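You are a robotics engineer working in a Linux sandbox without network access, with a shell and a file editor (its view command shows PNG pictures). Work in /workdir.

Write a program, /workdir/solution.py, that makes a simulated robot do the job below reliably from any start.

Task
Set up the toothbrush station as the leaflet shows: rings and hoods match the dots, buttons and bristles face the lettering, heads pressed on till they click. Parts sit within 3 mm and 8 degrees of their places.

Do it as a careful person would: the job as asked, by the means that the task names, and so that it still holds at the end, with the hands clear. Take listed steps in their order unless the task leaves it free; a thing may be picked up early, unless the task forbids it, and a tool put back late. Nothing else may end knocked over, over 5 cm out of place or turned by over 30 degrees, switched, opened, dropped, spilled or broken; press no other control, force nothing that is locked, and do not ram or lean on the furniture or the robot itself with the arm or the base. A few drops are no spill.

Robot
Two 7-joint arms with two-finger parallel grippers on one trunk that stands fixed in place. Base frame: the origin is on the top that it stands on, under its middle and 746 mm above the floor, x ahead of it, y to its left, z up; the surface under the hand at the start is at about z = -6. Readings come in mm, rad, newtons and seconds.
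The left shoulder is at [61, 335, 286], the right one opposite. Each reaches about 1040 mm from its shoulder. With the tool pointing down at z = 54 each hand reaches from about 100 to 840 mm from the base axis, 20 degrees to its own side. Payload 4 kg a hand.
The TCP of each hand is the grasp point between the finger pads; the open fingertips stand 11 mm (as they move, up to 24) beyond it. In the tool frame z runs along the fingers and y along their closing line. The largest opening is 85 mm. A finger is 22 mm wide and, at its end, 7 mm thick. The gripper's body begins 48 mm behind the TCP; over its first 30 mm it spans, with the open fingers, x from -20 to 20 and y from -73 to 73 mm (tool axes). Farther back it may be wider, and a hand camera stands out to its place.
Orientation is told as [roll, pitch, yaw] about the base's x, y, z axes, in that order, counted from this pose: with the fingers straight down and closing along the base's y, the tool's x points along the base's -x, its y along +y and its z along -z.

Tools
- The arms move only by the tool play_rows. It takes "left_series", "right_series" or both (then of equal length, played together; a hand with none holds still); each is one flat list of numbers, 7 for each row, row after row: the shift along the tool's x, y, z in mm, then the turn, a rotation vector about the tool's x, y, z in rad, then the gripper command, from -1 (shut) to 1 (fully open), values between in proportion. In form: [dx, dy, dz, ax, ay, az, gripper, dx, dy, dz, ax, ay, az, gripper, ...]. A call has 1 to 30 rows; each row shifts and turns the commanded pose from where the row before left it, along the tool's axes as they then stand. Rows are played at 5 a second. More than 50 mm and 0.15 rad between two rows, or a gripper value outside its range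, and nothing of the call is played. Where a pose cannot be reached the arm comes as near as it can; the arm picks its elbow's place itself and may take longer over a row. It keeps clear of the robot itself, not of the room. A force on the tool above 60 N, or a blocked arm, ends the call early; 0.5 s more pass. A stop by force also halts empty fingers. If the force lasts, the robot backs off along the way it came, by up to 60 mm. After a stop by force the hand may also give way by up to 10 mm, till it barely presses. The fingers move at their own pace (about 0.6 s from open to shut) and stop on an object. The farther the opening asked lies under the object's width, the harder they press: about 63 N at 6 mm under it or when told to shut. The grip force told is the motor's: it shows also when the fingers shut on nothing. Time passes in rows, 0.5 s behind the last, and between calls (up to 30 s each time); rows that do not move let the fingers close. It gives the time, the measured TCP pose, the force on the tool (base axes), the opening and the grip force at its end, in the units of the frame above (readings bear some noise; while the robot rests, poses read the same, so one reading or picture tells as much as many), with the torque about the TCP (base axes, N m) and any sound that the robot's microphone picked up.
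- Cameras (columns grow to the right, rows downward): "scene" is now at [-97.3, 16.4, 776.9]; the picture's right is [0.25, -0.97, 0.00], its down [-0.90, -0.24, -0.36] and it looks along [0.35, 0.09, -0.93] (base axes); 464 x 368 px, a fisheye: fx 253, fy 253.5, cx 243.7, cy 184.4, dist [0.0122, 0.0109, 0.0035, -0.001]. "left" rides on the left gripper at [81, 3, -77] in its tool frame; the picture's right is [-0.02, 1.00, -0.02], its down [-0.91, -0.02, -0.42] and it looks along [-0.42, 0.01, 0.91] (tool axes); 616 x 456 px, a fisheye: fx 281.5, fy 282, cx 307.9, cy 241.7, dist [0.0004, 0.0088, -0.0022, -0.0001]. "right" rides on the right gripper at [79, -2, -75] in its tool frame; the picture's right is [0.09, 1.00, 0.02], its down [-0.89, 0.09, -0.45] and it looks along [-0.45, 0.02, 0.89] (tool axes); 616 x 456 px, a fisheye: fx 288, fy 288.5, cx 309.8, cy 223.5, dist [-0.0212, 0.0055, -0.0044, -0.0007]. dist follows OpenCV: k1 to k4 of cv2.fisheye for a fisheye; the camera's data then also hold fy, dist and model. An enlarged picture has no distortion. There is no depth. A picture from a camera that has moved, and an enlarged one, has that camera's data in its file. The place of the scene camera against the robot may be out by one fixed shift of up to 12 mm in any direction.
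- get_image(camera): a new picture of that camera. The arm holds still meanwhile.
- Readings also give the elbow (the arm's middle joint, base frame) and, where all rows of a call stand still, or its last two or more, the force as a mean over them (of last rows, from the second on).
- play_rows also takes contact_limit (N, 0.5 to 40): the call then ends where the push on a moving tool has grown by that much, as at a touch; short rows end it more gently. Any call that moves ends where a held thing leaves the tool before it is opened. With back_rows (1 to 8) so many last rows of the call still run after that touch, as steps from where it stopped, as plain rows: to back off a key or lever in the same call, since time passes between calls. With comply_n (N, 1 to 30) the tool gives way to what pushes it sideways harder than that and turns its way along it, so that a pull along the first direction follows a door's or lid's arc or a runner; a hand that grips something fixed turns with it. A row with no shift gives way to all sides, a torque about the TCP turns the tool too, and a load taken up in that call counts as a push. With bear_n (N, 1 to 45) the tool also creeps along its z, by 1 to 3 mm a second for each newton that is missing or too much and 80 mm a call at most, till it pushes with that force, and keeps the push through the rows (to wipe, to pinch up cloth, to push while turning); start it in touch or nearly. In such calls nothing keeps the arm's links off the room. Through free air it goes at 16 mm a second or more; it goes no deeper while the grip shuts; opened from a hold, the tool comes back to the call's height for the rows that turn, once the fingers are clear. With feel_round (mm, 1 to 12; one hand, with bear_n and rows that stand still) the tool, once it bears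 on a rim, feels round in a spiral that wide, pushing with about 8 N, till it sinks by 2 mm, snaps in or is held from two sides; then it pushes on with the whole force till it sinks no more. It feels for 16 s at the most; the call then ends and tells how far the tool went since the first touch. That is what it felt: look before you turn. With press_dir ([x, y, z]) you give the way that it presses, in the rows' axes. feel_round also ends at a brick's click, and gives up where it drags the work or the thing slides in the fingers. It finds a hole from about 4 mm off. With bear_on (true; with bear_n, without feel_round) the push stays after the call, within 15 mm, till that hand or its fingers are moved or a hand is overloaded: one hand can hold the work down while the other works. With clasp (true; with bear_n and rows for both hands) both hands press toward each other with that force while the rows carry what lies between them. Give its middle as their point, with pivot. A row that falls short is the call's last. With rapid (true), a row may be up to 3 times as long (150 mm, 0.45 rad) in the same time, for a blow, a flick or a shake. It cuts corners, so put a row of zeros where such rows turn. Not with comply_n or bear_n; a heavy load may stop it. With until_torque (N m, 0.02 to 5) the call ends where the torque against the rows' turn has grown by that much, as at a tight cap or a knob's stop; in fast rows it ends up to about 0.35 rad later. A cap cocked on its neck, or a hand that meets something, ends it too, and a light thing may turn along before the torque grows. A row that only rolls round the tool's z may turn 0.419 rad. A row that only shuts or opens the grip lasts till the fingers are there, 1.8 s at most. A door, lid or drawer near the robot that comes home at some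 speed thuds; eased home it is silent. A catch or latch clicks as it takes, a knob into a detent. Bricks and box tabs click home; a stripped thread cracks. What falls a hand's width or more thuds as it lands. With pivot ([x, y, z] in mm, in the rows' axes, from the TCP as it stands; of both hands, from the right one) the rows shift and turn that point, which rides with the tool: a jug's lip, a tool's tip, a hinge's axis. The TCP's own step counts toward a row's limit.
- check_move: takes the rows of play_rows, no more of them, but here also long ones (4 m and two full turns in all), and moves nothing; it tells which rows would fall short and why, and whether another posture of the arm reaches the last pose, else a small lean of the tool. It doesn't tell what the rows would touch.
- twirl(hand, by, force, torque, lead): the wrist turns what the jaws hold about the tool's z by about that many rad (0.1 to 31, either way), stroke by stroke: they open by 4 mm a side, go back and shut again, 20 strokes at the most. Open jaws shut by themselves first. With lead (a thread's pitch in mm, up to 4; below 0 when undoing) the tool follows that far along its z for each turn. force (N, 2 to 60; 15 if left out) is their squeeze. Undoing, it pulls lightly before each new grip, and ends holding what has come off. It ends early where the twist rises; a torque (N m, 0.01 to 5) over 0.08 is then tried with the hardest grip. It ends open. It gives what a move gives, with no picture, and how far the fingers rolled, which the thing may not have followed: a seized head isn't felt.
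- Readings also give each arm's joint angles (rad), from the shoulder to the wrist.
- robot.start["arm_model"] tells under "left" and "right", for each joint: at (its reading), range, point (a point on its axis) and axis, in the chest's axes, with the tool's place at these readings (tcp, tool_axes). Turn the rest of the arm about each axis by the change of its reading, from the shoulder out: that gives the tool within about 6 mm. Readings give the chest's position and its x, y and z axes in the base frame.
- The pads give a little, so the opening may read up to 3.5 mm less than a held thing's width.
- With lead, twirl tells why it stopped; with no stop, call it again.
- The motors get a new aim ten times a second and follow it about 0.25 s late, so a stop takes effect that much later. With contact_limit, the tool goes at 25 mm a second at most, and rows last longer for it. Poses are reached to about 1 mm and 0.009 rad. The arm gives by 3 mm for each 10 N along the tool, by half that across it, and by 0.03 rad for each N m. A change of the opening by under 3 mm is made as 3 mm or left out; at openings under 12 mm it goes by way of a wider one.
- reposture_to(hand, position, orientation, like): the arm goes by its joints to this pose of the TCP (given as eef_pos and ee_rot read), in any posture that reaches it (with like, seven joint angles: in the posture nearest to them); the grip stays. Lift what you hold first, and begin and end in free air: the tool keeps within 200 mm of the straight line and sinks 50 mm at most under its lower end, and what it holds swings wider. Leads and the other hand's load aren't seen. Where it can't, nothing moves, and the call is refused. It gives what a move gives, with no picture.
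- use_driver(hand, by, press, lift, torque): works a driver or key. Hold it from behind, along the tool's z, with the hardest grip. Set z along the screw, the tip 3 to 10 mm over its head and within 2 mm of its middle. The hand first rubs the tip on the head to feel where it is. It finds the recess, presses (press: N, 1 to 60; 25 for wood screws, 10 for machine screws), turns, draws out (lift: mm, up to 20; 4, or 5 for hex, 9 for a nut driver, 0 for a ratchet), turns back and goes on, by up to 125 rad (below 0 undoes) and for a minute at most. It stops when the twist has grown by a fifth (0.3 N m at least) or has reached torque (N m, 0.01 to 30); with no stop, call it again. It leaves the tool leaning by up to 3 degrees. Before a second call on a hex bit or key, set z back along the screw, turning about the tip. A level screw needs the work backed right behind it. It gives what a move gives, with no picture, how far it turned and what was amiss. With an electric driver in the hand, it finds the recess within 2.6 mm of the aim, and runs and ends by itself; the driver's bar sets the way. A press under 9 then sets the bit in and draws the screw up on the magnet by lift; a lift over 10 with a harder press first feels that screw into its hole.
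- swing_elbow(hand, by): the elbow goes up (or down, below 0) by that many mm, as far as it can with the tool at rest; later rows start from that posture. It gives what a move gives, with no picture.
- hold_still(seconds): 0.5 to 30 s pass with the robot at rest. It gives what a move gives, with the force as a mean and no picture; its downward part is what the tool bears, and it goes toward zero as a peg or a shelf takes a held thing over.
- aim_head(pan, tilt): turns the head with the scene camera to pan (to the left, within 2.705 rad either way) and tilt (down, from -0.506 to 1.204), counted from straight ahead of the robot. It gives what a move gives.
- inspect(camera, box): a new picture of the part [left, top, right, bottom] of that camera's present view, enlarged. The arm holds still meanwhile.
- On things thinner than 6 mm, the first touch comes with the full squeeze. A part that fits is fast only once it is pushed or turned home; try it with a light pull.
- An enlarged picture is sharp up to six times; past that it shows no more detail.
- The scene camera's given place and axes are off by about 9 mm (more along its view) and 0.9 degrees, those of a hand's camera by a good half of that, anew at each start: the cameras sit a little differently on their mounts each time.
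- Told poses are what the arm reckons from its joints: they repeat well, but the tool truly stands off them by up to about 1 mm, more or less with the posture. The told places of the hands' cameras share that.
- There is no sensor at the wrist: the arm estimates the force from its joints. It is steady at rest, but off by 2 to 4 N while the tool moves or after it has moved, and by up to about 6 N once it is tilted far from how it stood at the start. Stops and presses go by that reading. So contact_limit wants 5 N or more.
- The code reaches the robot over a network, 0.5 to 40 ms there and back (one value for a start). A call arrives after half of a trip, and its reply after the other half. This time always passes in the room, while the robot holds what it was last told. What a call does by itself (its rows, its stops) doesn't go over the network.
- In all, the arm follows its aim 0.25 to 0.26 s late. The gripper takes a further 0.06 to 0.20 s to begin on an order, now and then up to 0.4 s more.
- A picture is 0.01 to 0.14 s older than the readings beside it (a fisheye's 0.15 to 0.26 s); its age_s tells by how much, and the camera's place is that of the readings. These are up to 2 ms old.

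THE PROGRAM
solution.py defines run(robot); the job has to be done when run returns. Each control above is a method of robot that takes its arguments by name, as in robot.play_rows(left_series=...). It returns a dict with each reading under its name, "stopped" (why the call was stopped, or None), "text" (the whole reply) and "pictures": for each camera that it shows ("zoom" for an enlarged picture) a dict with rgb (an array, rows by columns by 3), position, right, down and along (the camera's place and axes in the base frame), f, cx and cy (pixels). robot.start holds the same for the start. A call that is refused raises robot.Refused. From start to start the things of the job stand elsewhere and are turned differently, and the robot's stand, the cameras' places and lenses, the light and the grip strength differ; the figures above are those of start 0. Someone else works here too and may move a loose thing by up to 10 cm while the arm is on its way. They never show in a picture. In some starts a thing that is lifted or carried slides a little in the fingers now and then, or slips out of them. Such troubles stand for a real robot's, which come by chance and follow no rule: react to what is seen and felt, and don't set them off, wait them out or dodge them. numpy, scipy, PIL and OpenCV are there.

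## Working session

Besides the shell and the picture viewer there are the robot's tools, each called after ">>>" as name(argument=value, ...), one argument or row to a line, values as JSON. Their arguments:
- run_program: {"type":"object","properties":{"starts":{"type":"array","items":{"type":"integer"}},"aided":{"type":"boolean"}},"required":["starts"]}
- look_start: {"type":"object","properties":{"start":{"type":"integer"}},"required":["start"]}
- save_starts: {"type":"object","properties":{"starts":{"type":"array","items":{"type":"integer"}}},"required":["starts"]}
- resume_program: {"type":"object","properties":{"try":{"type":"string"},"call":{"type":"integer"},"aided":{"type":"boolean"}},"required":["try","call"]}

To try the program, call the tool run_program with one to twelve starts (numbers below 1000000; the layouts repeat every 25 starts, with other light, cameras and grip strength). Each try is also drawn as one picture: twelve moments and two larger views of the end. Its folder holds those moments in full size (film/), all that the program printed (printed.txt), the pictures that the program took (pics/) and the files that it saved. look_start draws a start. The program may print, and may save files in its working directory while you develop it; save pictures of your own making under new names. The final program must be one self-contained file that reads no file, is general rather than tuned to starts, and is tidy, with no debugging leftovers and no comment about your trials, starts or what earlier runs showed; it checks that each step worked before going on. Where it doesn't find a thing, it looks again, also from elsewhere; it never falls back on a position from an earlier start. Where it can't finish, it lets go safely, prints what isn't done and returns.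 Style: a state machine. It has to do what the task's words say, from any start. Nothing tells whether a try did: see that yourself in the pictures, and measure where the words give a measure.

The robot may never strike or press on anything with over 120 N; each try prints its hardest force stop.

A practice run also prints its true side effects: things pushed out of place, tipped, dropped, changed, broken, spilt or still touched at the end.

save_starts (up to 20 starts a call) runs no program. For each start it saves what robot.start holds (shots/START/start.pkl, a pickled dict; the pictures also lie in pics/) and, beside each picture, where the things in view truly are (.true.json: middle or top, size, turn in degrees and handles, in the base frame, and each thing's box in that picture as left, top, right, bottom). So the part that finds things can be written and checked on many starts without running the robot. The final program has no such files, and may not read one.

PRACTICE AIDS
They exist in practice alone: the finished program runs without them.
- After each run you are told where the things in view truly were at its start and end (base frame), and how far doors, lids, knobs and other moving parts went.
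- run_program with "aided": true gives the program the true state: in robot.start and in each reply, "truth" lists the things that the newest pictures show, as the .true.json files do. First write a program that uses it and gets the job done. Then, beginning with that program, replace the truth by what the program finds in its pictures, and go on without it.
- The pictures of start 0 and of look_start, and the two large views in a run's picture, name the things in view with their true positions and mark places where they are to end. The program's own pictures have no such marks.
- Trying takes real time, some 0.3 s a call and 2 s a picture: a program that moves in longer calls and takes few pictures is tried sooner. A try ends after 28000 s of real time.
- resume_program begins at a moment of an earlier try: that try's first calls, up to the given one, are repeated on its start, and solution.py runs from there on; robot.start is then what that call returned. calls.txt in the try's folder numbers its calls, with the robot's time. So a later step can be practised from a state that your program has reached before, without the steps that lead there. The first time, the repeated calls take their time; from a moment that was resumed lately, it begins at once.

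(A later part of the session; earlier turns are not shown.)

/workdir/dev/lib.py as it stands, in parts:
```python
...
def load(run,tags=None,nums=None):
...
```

```bash
cd /workdir && cat src/h_arm.py
```

```text
# ---------------------------------------------------------------- an arm

ROW_TIME = 0.2
TRAVEL_Z = 330.0
GIVE = 0.33  # mm for each newton along the tool
TOLD_ZERO = np.diag([-1.0, 1.0, -1.0])


class Halted(Exception):
    """A move ended before its goal."""


class Arm:
    """One arm with its hand camera. aim is the commanded pose of the tool, pose the measured one."""

    def __init__(self, robot, name):
        self.robot = robot
        self.name = name
        model = robot.start["arm_model"][name]
        axes, points = np.array(model["axis"]), np.array(model["point"])
        self.shoulder = np.array(robot.start["chest position"]) + (*points[0, :2], points[1, 2])
        self.side = np.sign(self.shoulder[1])
        links = np.diff([points[1], points[3], points[5], model["tcp"]], axis=0)
        self.links = norm(links)
        self.senses = np.sign([axes[0, 2], 1, 1, 1, axes[4] @ links[1], 1, axes[6] @ links[2]])
        self.asked = FULL_OPENING
        self.clicks = 0
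        self.failed = []  # the poses at which grips went wrong
        self.walls = []
        picture = robot.start["pictures"][name]
        self.camera = Camera(name, picture)
        self.read(robot.start)
        self.aim = self.pose
        self.mount = inverse(self.pose) @ told_pose(picture)

    def read(self, reply):
        self.pose = shift(reply[f"{self.name}_eef_pos"] + self.camera.bias)
        self.pose[:3, :3] = Rotation.from_euler("xyz", reply[f"{self.name}_ee_rot"]).as_matrix() @ TOLD_ZERO
        self.force = np.array(reply.get(f"{self.name}_mean force", reply[f"{self.name}_ft_force"]))
        self.opening = reply[f"{self.name}_opening"]
        self.squeeze = reply[f"{self.name}_gripper_force"]
        self.joints = np.array(reply[f"{self.name}_joint angles"]) * self.senses
        self.text = reply["text"]
        self.clicks += any(sound in self.text.partition("heard:")[2] for sound in ("snap", "click"))

    def wrist(self, pose):
        """Where the wrist is at a pose of the tool, seen from the shoulder."""
        return pose[:3, 3] - pose[:3, 2] * self.links[2] - self.shoulder

    def posture(self, pose, strict=True):
        """The joint angles that reach a pose with the elbow straight up; if strict, None near a limit."""
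        wrist = self.wrist(pose)
        upper, fore, _ = self.links
        span, pan = np.clip(norm(wrist), upper - fore + 1, upper + fore - 1), heading(wrist)
        lift = np.arccos(unit(wrist)[2]) - np.arccos((upper ** 2 + span ** 2 - fore ** 2) / (2 * upper * span))
        bend = np.arccos((span ** 2 - upper ** 2 - fore ** 2) / (2 * upper * fore))
        rest = inverse(turn(Z * pan) @ turn(Y * (lift + bend))) @ pose @ turn(Z * np.pi)
        twist, nod, roll = heading(rest[:, 2]), lean_of(rest), np.arctan2(rest[2, 1], -rest[2, 0])
        elbow = self.shoulder[:2] + upper * np.sin(lift) * unit(wrist[:2])
        at_mast = self.side * wrist[1] < -275 and abs(pan) > 1.42 or norm(elbow - (-100, 0)) < 90
        within = (norm(wrist[:2]) > 90 and not at_mast and abs(pan) < 2.6 and 0.35 < bend < 2.49 and abs(twist) < 2.2
                  and 0.15 < nod < 1.95 and abs(roll) < 2.95)
        return np.array([pan, lift, 0.0, bend, twist, nod, roll]) if within or not strict else None

    def reached(self, posture):
        """The tool's pose at these joint angles."""
        pan, lift, swivel, bend, twist, nod, roll = posture
        upper, fore, tool = (Z * length for length in self.links)
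        return (standing(self.shoulder, pan) @ turn(Y * lift) @ standing(upper, swivel) @ turn(Y * bend)
                @ standing(fore, twist) @ turn(Y * nod) @ standing(tool, roll + np.pi))

    def overhead(self, pose):
        """The pose at travel height above this one, leaning less if the wrist needs that; None out of reach."""
        pose = at_height(pose, TRAVEL_Z)
        for share in (0, 0.15, 0.3):
            option = pose @ turn(np.cross(pose[2, :3], Z) * share)
            if self.posture(option) is not None:
                return option
        return None

    def arc(self, goal, least=0):
        """Poses at travel height, from above the tool to above a goal, that keep every joint in its range."""
        start, goal = (at_height(pose, TRAVEL_Z) if self.overhead(pose) is None else self.overhead(pose)
                       for pose in (self.aim, goal))
        first, last = self.posture(start, strict=False), self.posture(goal, strict=False)
        change = last - first
        way = abs(change[0]) * max(norm(self.wrist(pose)[:2]) for pose in (start, goal))
        angle = max(abs(change[6] - change[0]), abs(change[4]))
        count = max(least, way / 40, norm((goal - start)[:3, 3]) / 35, angle / 0.12)
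        return [at_height(self.reached(posture), TRAVEL_Z) for posture in np.linspace(first, last, int(count) + 2)]

    def rows(self, poses, speed, turn_speed):
        """Rows that lead from the commanded pose through poses in straight lines."""
        rows, last = [], self.aim
        for pose in poses:
            way, twist = pose[:3, 3] - last[:3, 3], rotvec(inverse(last) @ pose)
            count = int(max(norm(way) / speed, norm(twist) / turn_speed) / ROW_TIME + 0.999)
            for index in range(count):
                axes = (last @ turn(twist * index / count))[:3, :3]
                rows.append([*(way @ axes / count), *(twist / count)])
            last = pose
        return rows

    def series(self, rows):
        command = np.clip(2 * self.asked / FULL_OPENING - 1, -1, 1)
        return {f"{self.name}_series": [float(value) for row in rows for value in (*row, command)]}

    def play(self, rows, goal, **options):
        """Plays rows that end at goal. Returns whether the tool got there."""
        for first in range(0, len(rows), 30):
            reply = self.robot.play_rows(**self.series(rows[first:first + 30]), **options)
            self.read(reply)
            if reply["stopped"] or "out of reach" in self.text:
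                self.aim = self.pose
                return False
        arrived = norm((goal - self.pose)[:3, 3]) < 30
        self.aim = goal if arrived else self.pose
        return arrived

    def move(self, *poses, speed=240.0, turn_speed=0.73, settle=0):
        if not self.play(self.rows(poses, speed, turn_speed) + [np.zeros(6)] * settle, poses[-1]):
            raise Halted(self.text)

    def back_off(self):
        """Takes the hand away from the mast or the arm's own column, and brings the elbow up again."""
        away = min(((self.aim[:3, 3] - post) * (1, 1, 0) for post in (self.shoulder, X * -40)), key=norm)
        goal = shift(20 * (unit(away) + Z)) @ self.aim
        self.play(self.rows([goal], 150, 0.3), goal)
        with contextlib.suppress(self.robot.Refused):
            self.read(self.robot.swing_elbow(hand=self.name, by=200))

    def feel(self, pose):
        """Goes straight down toward a pose. Returns whether it was stopped on the way, as by a touch."""
        if self.play(self.rows([pose], 25, 0.3), pose, contact_limit=8):
            return False
        self.aim = at_height(pose, self.pose[2, 3])
        return True

    def bear(self, force):
        """Goes down till the tool presses with about that force."""
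        for _ in range(3):
            if self.force[2] < force - 6:
                self.move(shift(Z * -GIVE * (force - self.force[2])) @ self.aim, speed=15)

    def ease(self):
        """Takes the pressure off the tool."""
        self.move(at_height(self.aim, self.pose[2, 3]), speed=30)

    def grip(self, opening):
        self.asked = opening
        self.play([np.zeros(6)], self.aim)

    def swing(self, pose, posture=None, splits=3):
        """Goes to a pose by the joints, which brings the elbow up. A way that is refused is halved."""
        posture = self.posture(pose, strict=False) if posture is None else posture
        angles = Rotation.from_matrix(pose[:3, :3] @ TOLD_ZERO).as_euler("xyz")
        try:
            reply = self.robot.reposture_to(hand=self.name, position=(pose[:3, 3] - self.camera.bias).tolist(),
                                            orientation=angles.tolist(), like=(posture * self.senses).tolist())
        except self.robot.Refused:
            if not splits:
                raise
            halfway = (self.joints + posture) / 2
            self.swing(at_height(self.reached(halfway), (self.aim + pose)[2, 3] / 2), halfway, splits - 1)
            self.swing(pose, posture, splits - 1)
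        else:
            self.read(reply)
            self.aim = self.pose if reply["stopped"] else pose
            if reply["stopped"]:
                raise Halted(self.text)

    def manages(self, poses):
        """Whether rows would get the tool through these poses."""
        rows = self.rows(poses[::-(len(poses) // 30 + 1)][::-1], 1e4, 20)
        return not rows or "fall short" not in self.robot.check_move(**self.series(rows))["text"]

    def follow(self, poses, loaded=False):
        """Goes along a way. Where the upper arm stands upright, rows let the elbow wander: an empty hand swings then."""
        postures = np.array([self.posture(pose, strict=False) for pose in (self.aim, *poses)])
        wanders = (np.abs(self.joints - postures[0]).max() > 0.4
                   or (postures[:, 1].min() < 0.15 and np.ptp(postures[:, 0]) > 0.1))
        if not self.manages(poses) if loaded else wanders:
            height = max(TRAVEL_Z, *(pose[2, 3] for pose in poses))
            self.move(at_height(poses[0], height))
            with contextlib.suppress(self.robot.Refused):
                self.swing(at_height(poses[-1], height))
            poses = [*(at_height(pose, height) for pose in self.arc(poses[-1])), poses[-1]]
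        self.move(*poses, settle=2)

    def viewpoint(self, target, distance, azimuth, tilt):
        """The tool's pose at which the camera looks straight at a target from that far."""
        pose = hand_pose((0, 0, 0), azimuth, tilt)
        lens = pose @ self.mount
        return shift(target - lens[:3, 2] * distance - lens[:3, 3]) @ pose

    def before_lens(self, points):
        return apply(inverse(self.pose @ self.mount @ self.camera.correction), points)

    def faces(self, point):
        """Whether a point lies well within the camera's field."""
        right, down, _ = unit(self.before_lens(point))
        return abs(right) < 0.64 and abs(down) < 0.5

    def solids(self):
        return [solid.moved(self.pose) for solid in (PALM, *finger_solids(round(self.opening)))]

    def look(self, points):
        """A view of the room round these points."""
        if apart(self.aim, self.pose, 1.7, 0.013):
            self.aim = self.pose
        reply = self.robot.inspect(camera=self.name, box=self.camera.box(self.before_lens(points)))
        return View(self.camera, reply["pictures"]["zoom"], self.solids())
```

```bash
cd /workdir && ls runs/053_start48 runs/053_start48/film; sed -n 268,292p src/k_job.py; cut -c1-250 runs/053_start73/log.txt | head -16; python - <<'E'
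from PIL import Image
import glob
for f in glob.glob('runs/053_start48/*.png')+glob.glob('runs/053_start48/*.jpg'): print(f, Image.open(f).size)
E
```

```text
runs/053_start48:
calls.txt
film
film.png
job0014_SURVEY.pkl
job0016_SURVEY.pkl
job0018_SURVEY.pkl
job0020_SURVEY.pkl
job0022_SURVEY.pkl
job0024_FINISH.pkl
log.txt
pics
printed.txt
s0003.pkl
s0004.pkl
s0005.pkl
s0006.pkl
s0007.pkl
s0008.pkl
solution.py

runs/053_start48/film:
00_0s.png
01_1s.png
02_1s.png
03_13s.png
04_13s.png
05_19s.png
06_19s.png
07_25s.png
08_25s.png
09_31s.png
10_31s.png
11_33s.png
        for part in parts:
            if self.jam(part) and self.shifts[part] < 2 * (1 + len(COLUMNS) - len(parts)):
                goal = spun(part, self.jam(part)).pose
                if self.shifts[part]:
                    yield from sorted(self.plan_wrench(part, goal), key=lambda move: move.cost + move.brace.cost)
                yield self.plan(part, [goal])

    def plan_wrench(self, part, goal):
        """Moves that turn a handle in its socket while the other hand holds the rack, without crossing the arms."""
        scene, rack = self.scene, self.scene.rack_of(part)
        for arm, helper in itertools.permutations(self.workers, 2):
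            move = plan_move(part, [goal], {arm: scene.prisms(part) + scene.walls})
            if move:
                hand = [Prism(apply(pose, solid.points), 12) for pose in (move.pick, move.goal @ move.grasp)
                        for solid in BODY_SOLIDS + finger_solids(move.opening)]
                brace = plan_move(rack, [rack.pose], {helper: scene.prisms(rack) + scene.walls + hand})
                if brace and (brace.pick - move.pick)[1, 3] * helper.side > 0:
                    yield move._replace(brace=brace)

    def plan_seating(self, seat):
        """The best Move of a part straight into a seat."""
        moves = [self.plan(part, [seat.goal(self.scene.station)], seat.covered) for part in self.candidates(seat)]
        yield from sorted(filter(None, moves), key=lambda move: (abs(self.jam(move.part)), move.cost))

    def plan_detour(self, seat):
>> LOCATE #0
   #1 1.3 aim_ 0 {'pan': 0.0, 'tilt': 1.05} r [373.3, -335.3, 245.1] [0.0, 0.0, 0.002] F [0.0, 0.0, 0.0] Tz 0.01 o 85.2 0.0 q [-2.1, -0.7, -1.3, 2.0, -0.7, 1.4, -2.2]  
 = located (514.1 74.1 -4.0 | -178.4° lean 0.0°) 0.9603702989530191 ['left']
>> PREPARE #8
   #9 5.1 play 6  l [320.2, 329.7, 349.4] [0.0, -0.002, -0.002] F [1.4, -1.8, 1.0] Tz 0.01 o 85.2 0.0 q [1.8, 0.4, 2.2, 1.9, -0.3, 1.5, -2.6]  
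     err l PREPARE 6 move 1 0.2 -0.3 -0.6 -0.0 -2.0 0.0
   #10 7.3 play 8  r [616.8, -212.9, 365.9] [-0.007, 0.004, 0.0] F [-0.3, -1.3, 0.7] Tz 0.09 o 85.2 0.1 q [-2.6, -0.9, -1.7, 0.7, -1.0, 2.0, -2.9]  
     err r PREPARE 8 move 1 -0.2 0.3 -0.1 -7.0 4.0 -2.0
   #11 8.0 play 1  l [319.4, 330.3, 329.2] [0.0, 0.0, -0.002] F [1.1, -0.8, -0.9] Tz 0.05 o 85.2 0.0 q [1.7, 0.4, 2.2, 1.9, -0.3, 1.5, -2.6]  
     err l PREPARE 1 move 1 -0.6 0.3 -0.8 -0.0 -0.0 -0.0
   #12 14.8 repo 0  l [279.7, 400.0, 364.5] [-0.002, -0.33, -1.572] F [1.3, -0.2, 0.9] Tz -0.19 o 85.2 0.1 q [-0.6, -0.1, 0.0, 1.8, -0.3, 1.6, -0.9]  
>> SURVEY #12
   #13 15.5 play 1  r [616.5, -212.9, 330.4] [0.0, -0.004, 0.002] F [0.7, -1.1, 1.0] Tz -0.08 o 85.2 0.1 q [-2.5, -0.9, -1.7, 0.8, -1.0, 1.9, -2.8]  
     err r SURVEY 1 move 1 -0.5 0.3 0.4 0.0 -4.0 -0.0
   #14 18.7 repo 0  r [527.4, -193.3, 481.1] [-0.26, -0.375, 0.703] F [0.0, -0.5, 0.7] Tz -0.01 o 85.2 0.0 q [-1.9, -0.6, -1.3, 1.3, -0.8, 1.6, -2.2] stopped (right hand): the arm was blocked; the commanded pose is now the measured one ['the right fo
!! EXC survey #14 Halted ['the right forearm leant on something, up to 36 N', 'stops so far: 1', 'stopped (right hand): the arm was blocked; the commanded pose is now the measured one']
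runs/053_start48/film.png (1280, 1000)
```

```bash
cd /workdir && cat src/j_scene.py
```

```text
# ---------------------------------------------------------------- what is where

TOP_HALVES = (670, 450)
TRUNK = [lathe("foot", (-10, 50), (45, 50)), Solid("block", corners((-80, 50), (-35, 35), (45, 112))),
         Solid("mast", corners((-100, 25), (-25, 25), (112, 800)))]


class Scene:
    """The parts, and the props among which they stand: station, leaflet, board and rack."""

    def __init__(self, station, shoulders):
        self.robot = TRUNK + [lathe("arm", (-300, 55), (55, 55)).moved(shift(shoulder)) for shoulder in shoulders]
        self.props = {"station": station}
        self.parts = []
        self.vacated = []  # the places where parts have been missed
        self.walls = []
        self.lay_top(station.pose @ shift(Y * 60))

    @property
    def station(self):
        return self.props["station"]

    @property
    def table(self):
        """The height of the table's top."""
        return self.station.pose[2, 3]

    def lay_top(self, pose):
        """Takes the table's top to lie at a pose, with the area to search on it and walls at its back and its left."""
        x, y = TOP_HALVES
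        self.area = area_round(apply(pose, [X * x, X * -x, Y * y, Y * -y]), 0)
        self.top, *self.walls[:] = (Prism(apply(pose, corners(xs, ys, [800]))) for xs, ys in (
            ((-x, x), (-y, y)), ((-x, 2 * x), (y, 2 * y)), ((-x, -2 * x), (-2 * y, y))))

    def things(self, *but):
        return [thing for thing in (*self.props.values(), *self.parts) if thing not in but]

    def blockers(self, thing, *but):
        """The solids that may hide some of a thing."""
        near = [other for other in self.things(thing, *but) if other.top > thing.bottom + 1
                and norm(other.middle - thing.middle) < 2 * other.shape.radius + thing.shape.radius + 60]
        return self.robot + [solid for other in near for solid in other.solids()]

    def prisms(self, *but):
        """The room that a hand has to keep out of."""
        prisms = [Prism(solid.points, 7) for solid in self.robot]
        for thing in self.things(*but):
            if thing.kind == "leaflet":
                prisms += [Prism(thing.point(corners((-210, 210), (y, 186), [38 + 1.73 * y])), 6)
                           for y in range(0, 150, 19)]
            else:
                prisms += [Prism(solid.points) for solid in thing.solids()]
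        return prisms

    def courses(self, start, goal):
        """Points to go by from a start to a goal: none, or such that lead along the station's front or back."""
        (start_x, *_), (goal_x, *_) = apply(inverse(self.station.pose), [start, goal])
        yield ()
        for y in (-110, 115):
            via = apply(self.station.pose, [(np.clip(start_x, -215, 215), y, 0), (goal_x, y, 0)])
            yield from (via, via[1:])

    def risk(self, poses, body):
        """How bad a way is for a load: its length, with more weight where it is high or above an awkward place."""
        spots = np.array(poses)[:, :3, 3]
        posts = [Prism(solid.points) for solid in self.robot] + self.walls
        props = [Prism(self.props[kind].points()) for kind in self.props.keys() & {"station", "leaflet"}]
        room = np.min([post.beside(spots) - 40 for post in posts] + [prop.beside(spots) for prop in props], 0)
        weights = 0.1 + spots[:, 2] / 1000 + ramp(room, 50, 0)
        grazes = any(post.gap(apply(pose, body)) < 12 for pose in poses[1:-1] for post in posts)
        return norm(np.diff(spots, axis=0)) @ weights[1:] + 1000 * grazes

    def relief(self, points, *but):
        """The heights of what lies under points, wells and open vessels included."""
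        heights = np.full(points.shape[:-1], self.table)
        for thing in self.things(*but):
            for prism in (Prism(solid.points, -1.5) for solid in thing.solids()):
                inside = prism.beside(points)
                tops = np.where(inside < 0, prism.top, self.table)
                if thing.kind in ("tray", "beaker") and lean_of(thing.pose) < 0.3:
                    tops[inside < -1] = thing.bottom + 2
                for rim, _ in thing.shape.marks[-len(WELLS):] if thing.kind in ("station", "rack") else ():
                    tops[Prism(apply(thing.pose, rim), 1.5).beside(points) < 0] -= 21 * thing.scale
                heights = np.maximum(heights, tops)
        return heights

    def find_top(self, views):
        """The table's top is the rectangle of the commonest tint round the station."""
        step, area = 10.0, area_round(self.station.middle[None], 900)
        plane = grid(*(np.arange(low, high, step) for low, high in area.T), self.table)
        tints = np.array([(tone_of(sample(view.rgb, view.project(plane))) - view.camera.white)[..., :2] for view in views])
        shares = np.array([view.shows(plane) for view in views], float)
        shares /= shares.sum(0) + 0.1
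        near = norm(plane - self.station.middle) < 480
        counts, (edges, _) = np.histogramdd(tints[:, near].reshape(-1, 2), 200, [(-1, 1)] * 2, weights=shares[:, near].ravel())
        own = edges[list(np.unravel_index(cv2.GaussianBlur(counts, None, 4).argmax(), counts.shape))]
        votes = np.float32((ramp(norm(tints - own), 0.14, 0.02) * shares).sum(0))
        turns = [standing(self.station.middle, yaw) @ shift(-self.station.middle)
                 for yaw in yaw_of(self.station.pose) + np.arange(-0.3, 0.3, 0.01)]
        scores = np.array([cv2.blur(sample(votes, (apply(turned, plane)[..., :2] - area[0]) / step),
                                    [round(2 * half / step) for half in TOP_HALVES]) for turned in turns])
        which, *cell = np.unravel_index((scores * (norm(plane - self.station.middle) < 130)).argmax(), scores.shape)
        self.lay_top(turns[which] @ shift(plane[tuple(cell)] - (X + Y) * step / 2))

    def find_leaflet(self, views):
        """The leaflet stands behind the station and faces about the same way."""
        model = spun(resting(Thing("leaflet", 1.0, np.eye(4)), -Z), yaw_of(self.station.pose) - 0.55)
        guesses = [model.at(shift(place) @ model.pose) for place in self.station.point(corners((-270, -90, 90, 270), (240, 400), [0]))]
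        rough, standout = max((close_in(guess, best_views(guess, views, 12), period=1.3) for guess in guesses),
                              key=lambda found: found[1])
        if standout > 0.35:
            views = best_views(rough, views, 12)
            sizes = [rough.grown(share).at(rough.pose @ shift(X * share * end))
                     for share in (0, -0.04, 0.04, -0.08, 0.08, -0.12, 0.12) for end in (-210, 210)]
            self.props["leaflet"] = max((fit(size, views, (5, 5, 0, 0, 0, 0.05), reach=6) for size in sizes),
                                        key=lambda leaflet: agreement(leaflet, views)[0])

    def find_board(self, views):
        """The board is the wooden rectangle of about its size."""
        step, size = 2.0, np.ptp(SHAPES["board"].points, axis=0)
        wood = (coverage("wood", views, self.area, step, [self.table + size[2]]) > 0.4).astype(np.uint8)
        for operation, cells in ((cv2.MORPH_OPEN, 3), (cv2.MORPH_CLOSE, 21), (cv2.MORPH_OPEN, 41)):
            wood = cv2.morphologyEx(wood, operation, cv2.getStructuringElement(cv2.MORPH_ELLIPSE, (cells, cells)))
        for border in cv2.findContours(wood, cv2.RETR_EXTERNAL, cv2.CHAIN_APPROX_NONE)[0]:
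            centre, sides, angle = cv2.minAreaRect(border)
            scale = np.r_[max(sides) * step, min(sides) * step, size[2]] / size
            if np.abs(scale - 1).max() < 0.25:
                yaw = np.radians(angle) + QUARTER * (sides[0] < sides[1])
                self.props["board"] = Thing("board", scale, standing((*(self.area[0] + step * np.array(centre)), self.table), yaw))

    def find_rack(self, handle, views):
        """Finds the rack round a handle that stands in it.

        If it has turned about that handle, so have the others; if it stands elsewhere, they have to be found anew."""
        foot, old = handle.pose[:3, 3], self.rack_of(handle)
        model = Thing("rack", self.station.scale, np.eye(4))
        sockets = [apply(inverse(old.pose), foot)] if old else model.point(RACK_SOCKETS[:2])
        yaws = yaw_of(old.pose) + np.arange(-1, 1, 0.05) if old else np.arange(0, 2 * np.pi, 0.05)
        guesses = [model.at(at_height(standing(foot, yaw) @ shift(-socket), self.table)) for socket in sockets for yaw in yaws]
        views = best_views(handle, views, 6, self.robot)
        standouts = np.array([contrast(guess, views, np.zeros((1, 3)), 4)[0] for guess in guesses])
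        if standouts.max() > 0.25:
            rack = fit(guesses[standouts.argmax()], views, (2, 2, 0, 0, 0, 0.03), self.blockers(handle, old) + handle.solids())
            for part in [part for part in self.parts if part is not handle and self.rack_of(part)]:
                if old:
                    part.pose = rack.pose @ inverse(old.pose) @ part.pose
                else:
                    self.parts.remove(part)
            self.props["rack"] = rack

    def floors(self, model, area):
        """Where a part may rest: (height, area, test of a place) for the table and the top of each prop."""
        tops = {kind: Prism(prop.points()) for kind, prop in self.props.items()}
        yield self.table, area, lambda place: all(top.beside(place) > -8 for top in tops.values())
        if model.kind == "handle" and lean_of(model.pose) < 0.1:
            yield self.table + RACK_SOCKETS[0, 2] * model.scale, area, lambda place: tops["station"].beside(place) > 0
        for kind in tops.keys() - {"leaflet"}:
            within = np.clip(area_round(self.props[kind].points(), 25), *area)
            if np.ptp(within, axis=0).min() > 20:
                yield tops[kind].top, within, lambda place, top=tops[kind]: top.beside(place) < 10

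    def flat_guesses(self, model, count, views, area, sides):
        """Where a part may lie on one of these sides."""
        for side in sides:
            model = resting(model, side)
            period = 2 * np.pi / (SYMMETRY[model.kind] if side[2] else 1)
            for z, within, bears in self.floors(model, area):
                things = (model.at(shift(place + Z * z) @ model.pose) for place in blobs(model, views, within, z) if bears(place))
                for thing in itertools.islice(itertools.filterfalse(self.taken, things), count + 6):
                    thing, standout = close_in(thing, best_views(thing, views, 5, self.robot), self.blockers(thing), period)
                    if standout > 0.15:
                        yield thing

    def appraise(self, thing, views, spread):
        """A guess fitted to the views, and how well they bear it out. Each earlier miss at its place counts against it."""
        views, blockers = best_views(thing, views, 5, self.robot), self.blockers(thing)
        thing = fit(thing, views, spread, blockers, reach=2 * spread[2] + 1.5)
        edges, standout = agreement(thing, views, blockers)[0], contrast(thing, views, np.zeros((1, 3)), 1.2, blockers)[0]
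        if thing.kind == "tray":
            standout *= 0.7 + 0.1 * thing.pose[2, 2]
        return Rated(edges + standout / 2 - 0.1 * max(self.misses_at(thing) - 1, 0), thing)

    def rate(self, guesses, views, spread):
        """Appraises guesses. The best one, if it leaves doubt, is nudged about for a better fit."""
        rated = [self.appraise(guess, views, spread) for guess in guesses if not self.taken(guess)]
        for nudge in SCATTER[1:, :6] * spread if rated else ():
            rating, thing = max(rated, key=lambda entry: entry.rating)
            if 0.4 < rating < 1:
                change = shift(thing.middle + nudge[:3] * thing.shape.radius / 25) @ turn(nudge[3:] / 3) @ shift(-thing.middle)
                rated.append(self.appraise(thing.at(change @ thing.pose), views, spread))
        return rated

    def misses_at(self, thing):
        return sum(norm(thing.middle - spot) < 12 for spot in self.vacated)

    def adopt(self, rated, count, least, views):
        """Adds up to count of the best rated things to the parts, and returns them."""
        found = []
        for rating, thing in sorted(rated, key=lambda entry: -entry.rating):
            if len(found) < count and rating > least and not self.taken(thing):
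                thing.pose = oriented(thing, best_views(thing, views, 10, self.robot), self.blockers(thing)).pose
                found.append(thing)
                self.parts.append(thing)
        return found

    def leads(self, rated):
        """The best of the rated things, at two places at most, that are worth a closer look."""
        things = []
        for rating, thing in sorted(rated, key=lambda entry: -entry.rating):
            if rating > 0.5 and all(norm(thing.middle - other.middle) > 80 for other in things) and not self.taken(thing):
                things.append(thing)
        return things[:2]

    def free_poses(self, part, sides):
        """Poses of a part resting on these sides, at a few places on the table with room round them."""
        plane = grid(np.arange(150, 500, 20), np.arange(-460, 400, 20), self.table)
        room = np.min([-self.top.beside(plane) - 50]
                      + [prism.beside(plane) - min(prism.top, 300) / 6 for prism in self.prisms(part)], 0)
        rests = [resting(part, side).pose for side in sides]
        return [standing(plane[index], yaw) @ rest for index in peaks(room, 5, 25, 5) for rest in rests
                for yaw in np.arange(0, 6.2 / (SYMMETRY[part.kind] if abs(rest[2, 2]) > 0.9 else 1), np.pi / 6)]

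    def taken(self, thing):
        """Whether a thing's place is off the table, or filled by a known part, a prop or the robot."""
        solids = self.robot + [solid for part in self.parts for solid in part.solids()]
        return (self.top.beside(thing.middle) > -20 or any(norm(part.middle - thing.middle) < 13 for part in self.parts)
                or self.relief(thing.middle[None], self.props.get("leaflet"), *self.parts)[0] > thing.middle[2]
                or any(solid.holds(thing.middle, 3) for solid in solids))

    def rack_of(self, part):
        """The rack, if this part stands in it."""
        rack = self.props.get("rack")
        return rack if rack and Prism(rack.points()).gap(part.point([(0, 0, 5)])) < 0 else None

    def rack_rose(self, views, handle, rise):
        """Whether views show that the rack came along with a handle that was raised so far."""
        rack, foot = self.props["rack"], handle.pose[:3, 3]
        ends = rack.point([(-112, 0, 0), (112, 0, 0)])
        hinge = ends[norm(ends - foot).argmax()]
        tipped = shift(hinge) @ turn(np.cross(foot - hinge, Z) * rise / norm(foot - hinge) ** 2) @ shift(-hinge)
        blockers = self.blockers(rack) + [solid for view in views for solid in view.screens]
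        guesses = [close_in(rack.at(change @ rack.pose), views, blockers)[0] for change in (np.eye(4), tipped, shift(Z * rise))]
        seen = best_fit([rack, *guesses], views, (2, 2, 1, 0.02, 0.01, 0.03), blockers, shift(foot))
        return (apply(seen.pose @ inverse(rack.pose), foot) - foot)[2] > rise / 2

    def in_sight(self, thing, view):
        """The share of a thing's contour that other things leave open to a view."""
        return len(contour(thing, view, self.blockers(thing)).points) / (len(contour(thing, view).points) + 1)

    def track(self, thing, views, spread):
        """Fits a thing anew if the last view that can show it has it about there. Returns False if it hasn't."""
        views = [view for view in views if self.in_sight(thing, view) > 0.3]
        if not views:
            return True
        blockers = self.blockers(thing)
        found = best_fit([thing, close_in(thing, views, blockers)[0]], views, spread, blockers)
        edges, paint = agreement(found, views[-1:], blockers)
        there = edges > (0.5 if paint > 0.15 else 0.8)
        if there:
            thing.pose = found.pose
        return there

    def gone(self, thing, view):
        """Whether a view shows a thing's place clearly, and empty."""
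        if view.shows(thing.points()).mean() < 0.9 or self.in_sight(thing, view) < 0.7:
            return False
        blockers = self.blockers(thing)
        edges, paint = agreement(fit(thing, [view], ON_SUPPORT, blockers), [view], blockers)
        return edges + paint / 2 < 0.35
```

View /workdir/runs/053_start48/film.png

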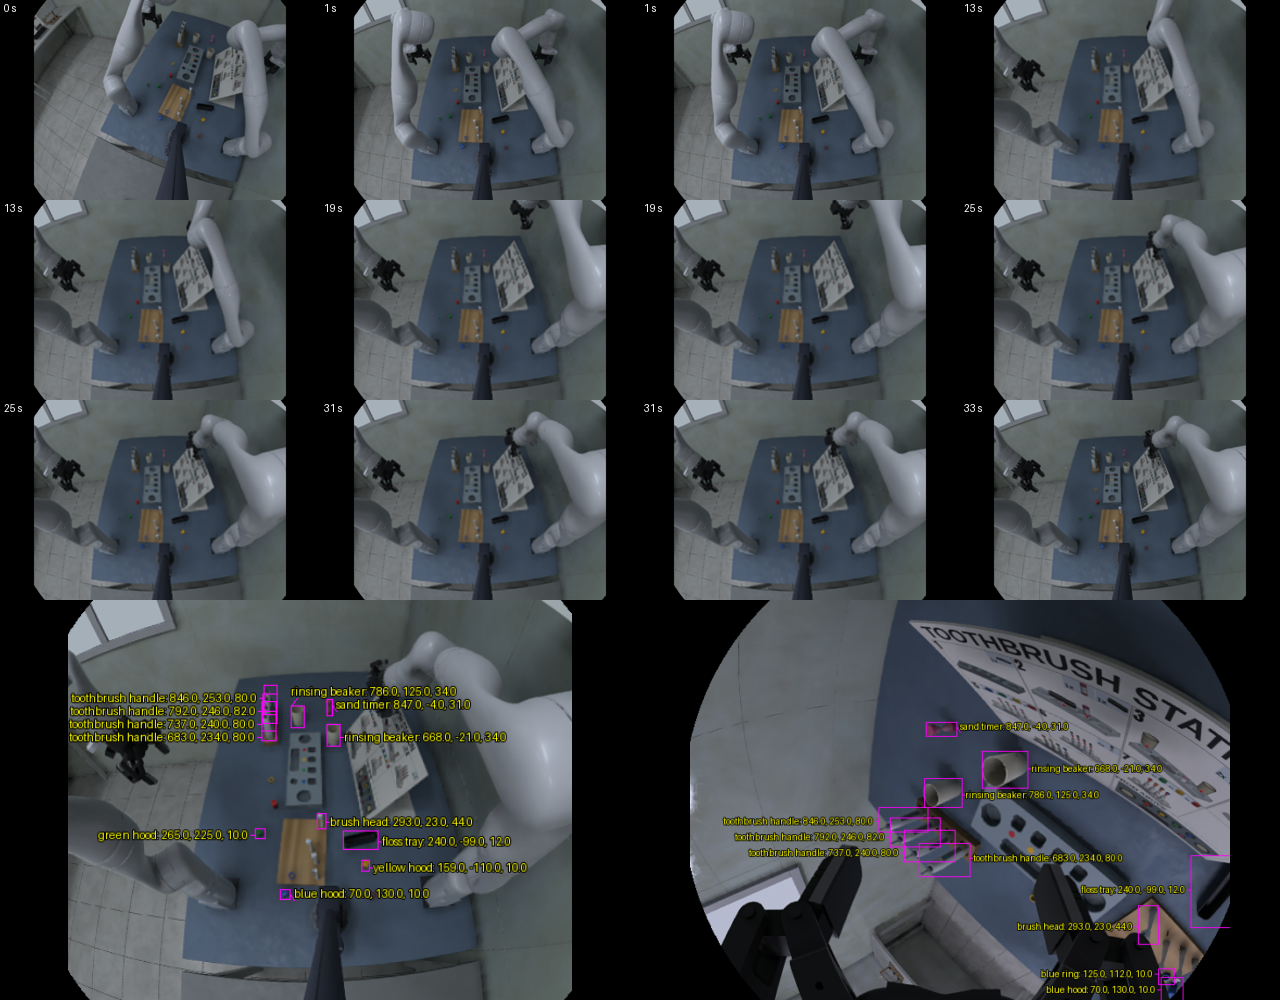

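```bash
cd /workdir && cat dev/ed.py && cat src/a_geometry.py | sed -n 1,133p && cat src/g_hand.py && python - <<'E'
import pickle,glob
d=pickle.load(open(sorted(glob.glob('shots/*/start.pkl'))[0],'rb'))
print(d['arm_model']['right']['range'])
E
```

```text
def sub(f,a,b):
    f='/workdir/'+f; s=open(f).read(); assert s.count(a)==1,(f,a,s.count(a)); open(f,'w').write(s.replace(a,b))
def between(f,a,b,new):
    f='/workdir/'+f; s=open(f).read(); i=s.index(a); j=s.index(b,i) if b else len(s); open(f,'w').write(s[:i]+new+s[j:])
"""Sets up the toothbrush station: timer and tray, beakers, handles, rings, heads, hoods.

Lengths are in mm, angles in rad, poses are 4x4 matrices in the base frame. A part's own frame
has its origin in the middle of its foot, z up and its front (button, bristles) toward -y.
"""
import collections
import contextlib
import copy
import enum
import functools
import itertools

import cv2
import numpy as np
from scipy.optimize import least_squares
from scipy.spatial import ConvexHull
from scipy.spatial.transform import Rotation

# ---------------------------------------------------------------- geometry

X, Y, Z = np.eye(3)
QUARTER = np.pi / 2


def turn(vector):
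    """The pose that turns by a rotation vector."""
    pose = np.eye(4)
    pose[:3, :3] = cv2.Rodrigues(np.array(vector, float))[0]
    return pose


def shift(vector):
    pose = np.eye(4)
    pose[:3, 3] = vector
    return pose


def standing(position, yaw=0.0):
    return shift(position) @ turn(Z * yaw)


def at_height(pose, z):
    return shift(Z * (z - pose[2, 3])) @ pose


def inverse(pose):
    back = np.eye(4)
    back[:3, :3] = pose[:3, :3].T
    back[:3, 3] = -pose[:3, 3] @ pose[:3, :3]
    return back


def apply(pose, points):
    return np.asarray(points, float) @ pose[:3, :3].T + pose[:3, 3]


def rotvec(pose):
    return Rotation.from_matrix(pose[:3, :3]).as_rotvec()


def apart(first, second, distance, angle):
    """Whether two poses differ by more than that."""
    return norm((first - second)[:3, 3]) > distance or norm(rotvec(inverse(first) @ second)) > angle


def heading(vector):
    return float(np.arctan2(vector[1], vector[0]))


def yaw_of(pose):
    return heading(pose[:, 0])


def lean_of(pose):
    return float(np.arccos(np.clip(pose[2, 2], -1, 1)))


def wrap(angle, period=2 * np.pi):
    return (angle + period / 2) % period - period / 2


def norm(vectors):
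    return np.linalg.norm(vectors, axis=-1)


def unit(vectors):
    return vectors / np.maximum(norm(vectors), 1e-9)[..., None]


def outline(z, half_x, half_y=None, corner=None, at=(0.0, 0.0), steps=7):
    """Points round a level rounded rectangle; round a circle if only half_x is given."""
    if half_y is None:
        half_y = corner = half_x
    points = []
    for quarter, (sx, sy) in enumerate(((1, 1), (-1, 1), (-1, -1), (1, -1))):
        for angle in (quarter + np.linspace(0, 1, steps + 1)) * np.pi / 2:
            points.append((at[0] + sx * (half_x - corner) + corner * np.cos(angle),
                           at[1] + sy * (half_y - corner) + corner * np.sin(angle), z))
    points = np.array(points)
    return points[norm(points - np.roll(points, 1, 0)) > 1e-6]


def corners(xs, ys, zs):
    return np.array(list(itertools.product(xs, ys, zs)), float)


def ball(centre, radius):
    """Points all round a centre."""
    return centre + radius * unit(corners((-1, 0, 1), (-1, 0, 1), (-1, 0, 1)))


def area_round(points, margin):
    return np.array([points[:, :2].min(0) - margin, points[:, :2].max(0) + margin])


def grid(xs, ys, z):
    """Points of a level plane, indexed [y, x]."""
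    gx, gy = np.meshgrid(xs, ys)
    return np.stack([gx, gy, np.full(gx.shape, float(z))], -1)


def peaks(score, radius, floor, most):
    """Indices of the highest local maxima of a map, the best first."""
    score = score.astype(np.float32)
    size = 2 * radius + 1
    top = (score >= cv2.dilate(score, np.ones((size, size), np.uint8))) & (score > floor)
    found = []
    for index in np.argwhere(top)[np.argsort(-score[top])]:
        if all(np.abs(index - other).max() > radius for other in found):
            found.append(index)
            if len(found) == most:
                break
    return [tuple(index) for index in found]
# ---------------------------------------------------------------- the hand's body

FULL_OPENING = 85.0


def hand_pose(position, azimuth, tilt=0.0):
    """The tool pointing down with its camera toward azimuth; a tilt above 0 lowers the camera."""
    return standing(position, azimuth) @ turn(Y * tilt) @ turn(X * np.pi)


def tip_reach(opening):
    """How far the fingertips stand beyond the TCP."""
    return np.sqrt(57.0 ** 2 - (opening / 2 - 6) ** 2) - 32.7


@functools.lru_cache(None)
def finger_solids(opening):
    inner, tip = opening / 2, tip_reach(opening)
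    elbow = 69 - 7 * (opening / FULL_OPENING) ** 2
    solids = []
    for side in (-1, 1):
        def plate(half, *section):
            return np.array([(x, side * y, z) for x in (-half, half) for y, z in section])

        pad = side * inner, side * (inner + 7.5)
        solids += [
            Solid("pad", corners((-11, 11), pad, (tip - 38, tip - 3.5)), corners((-7.5, 7.5), pad, [tip])),
            Solid("back", plate(8, (inner + 7, tip - 3), (inner + 14, tip - 6), (inner + 14, tip - 40),
                                (inner + 7, tip - 40))),
            Solid("knuckle", plate(13.5, (inner + 1, tip - 38), (inner + 14, tip - 37), (inner + 30, tip - 43),
                                   (inner + 33, tip - 52), (inner + 1, tip - 52))),
            Solid("link", plate(19.5, (inner + 19, tip - 51), (inner + 24, tip - 44), (inner + 32, tip - 47),
                                (elbow + 6, -88), (elbow - 6, -94))),
            Solid("link", plate(19.5, (inner + 1, tip - 40), (inner + 13, tip - 40), (inner + 14, tip - 48),
                                (20, -80), (7, -76)))]
    return solids


PALM = Solid("palm", corners((-19, 19), (-22, 22), [-49]), corners((-19, 19), (-42, 42), (-75, -100)))
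BODY_SOLIDS = [
    PALM,
    lathe("wrist", (-92, 38), (-260, 40), (-330, 48)),
    Solid("plug", corners((-58, -33), (-18, 18), (-83, -122))),
    Solid("camera", corners((62, 98), (-16, 16), (-76, -118))),
    Solid("visor", corners((30, 78), (-46, 46), (-133, -175)))]


@functools.lru_cache(None)
def hand_skin(opening):
    """Points all over the hand, in the tool's frame."""
    return np.vstack([solid.skin(8 if solid.paint == "link" else 4) for solid in finger_solids(opening)]
                     + [solid.skin(12) for solid in BODY_SOLIDS])


def lowest_point(pose, opening):
    return (hand_skin(round(opening)) @ pose[2, :3]).min() + pose[2, 3]
[[-3.05433, 3.05433], [-2.19911, 2.19911], [-3.05433, 3.05433], [0.03491, 2.53073], [-3.05433, 3.05433], [-2.04204, 2.04204], [-3.05433, 3.05433]]
```

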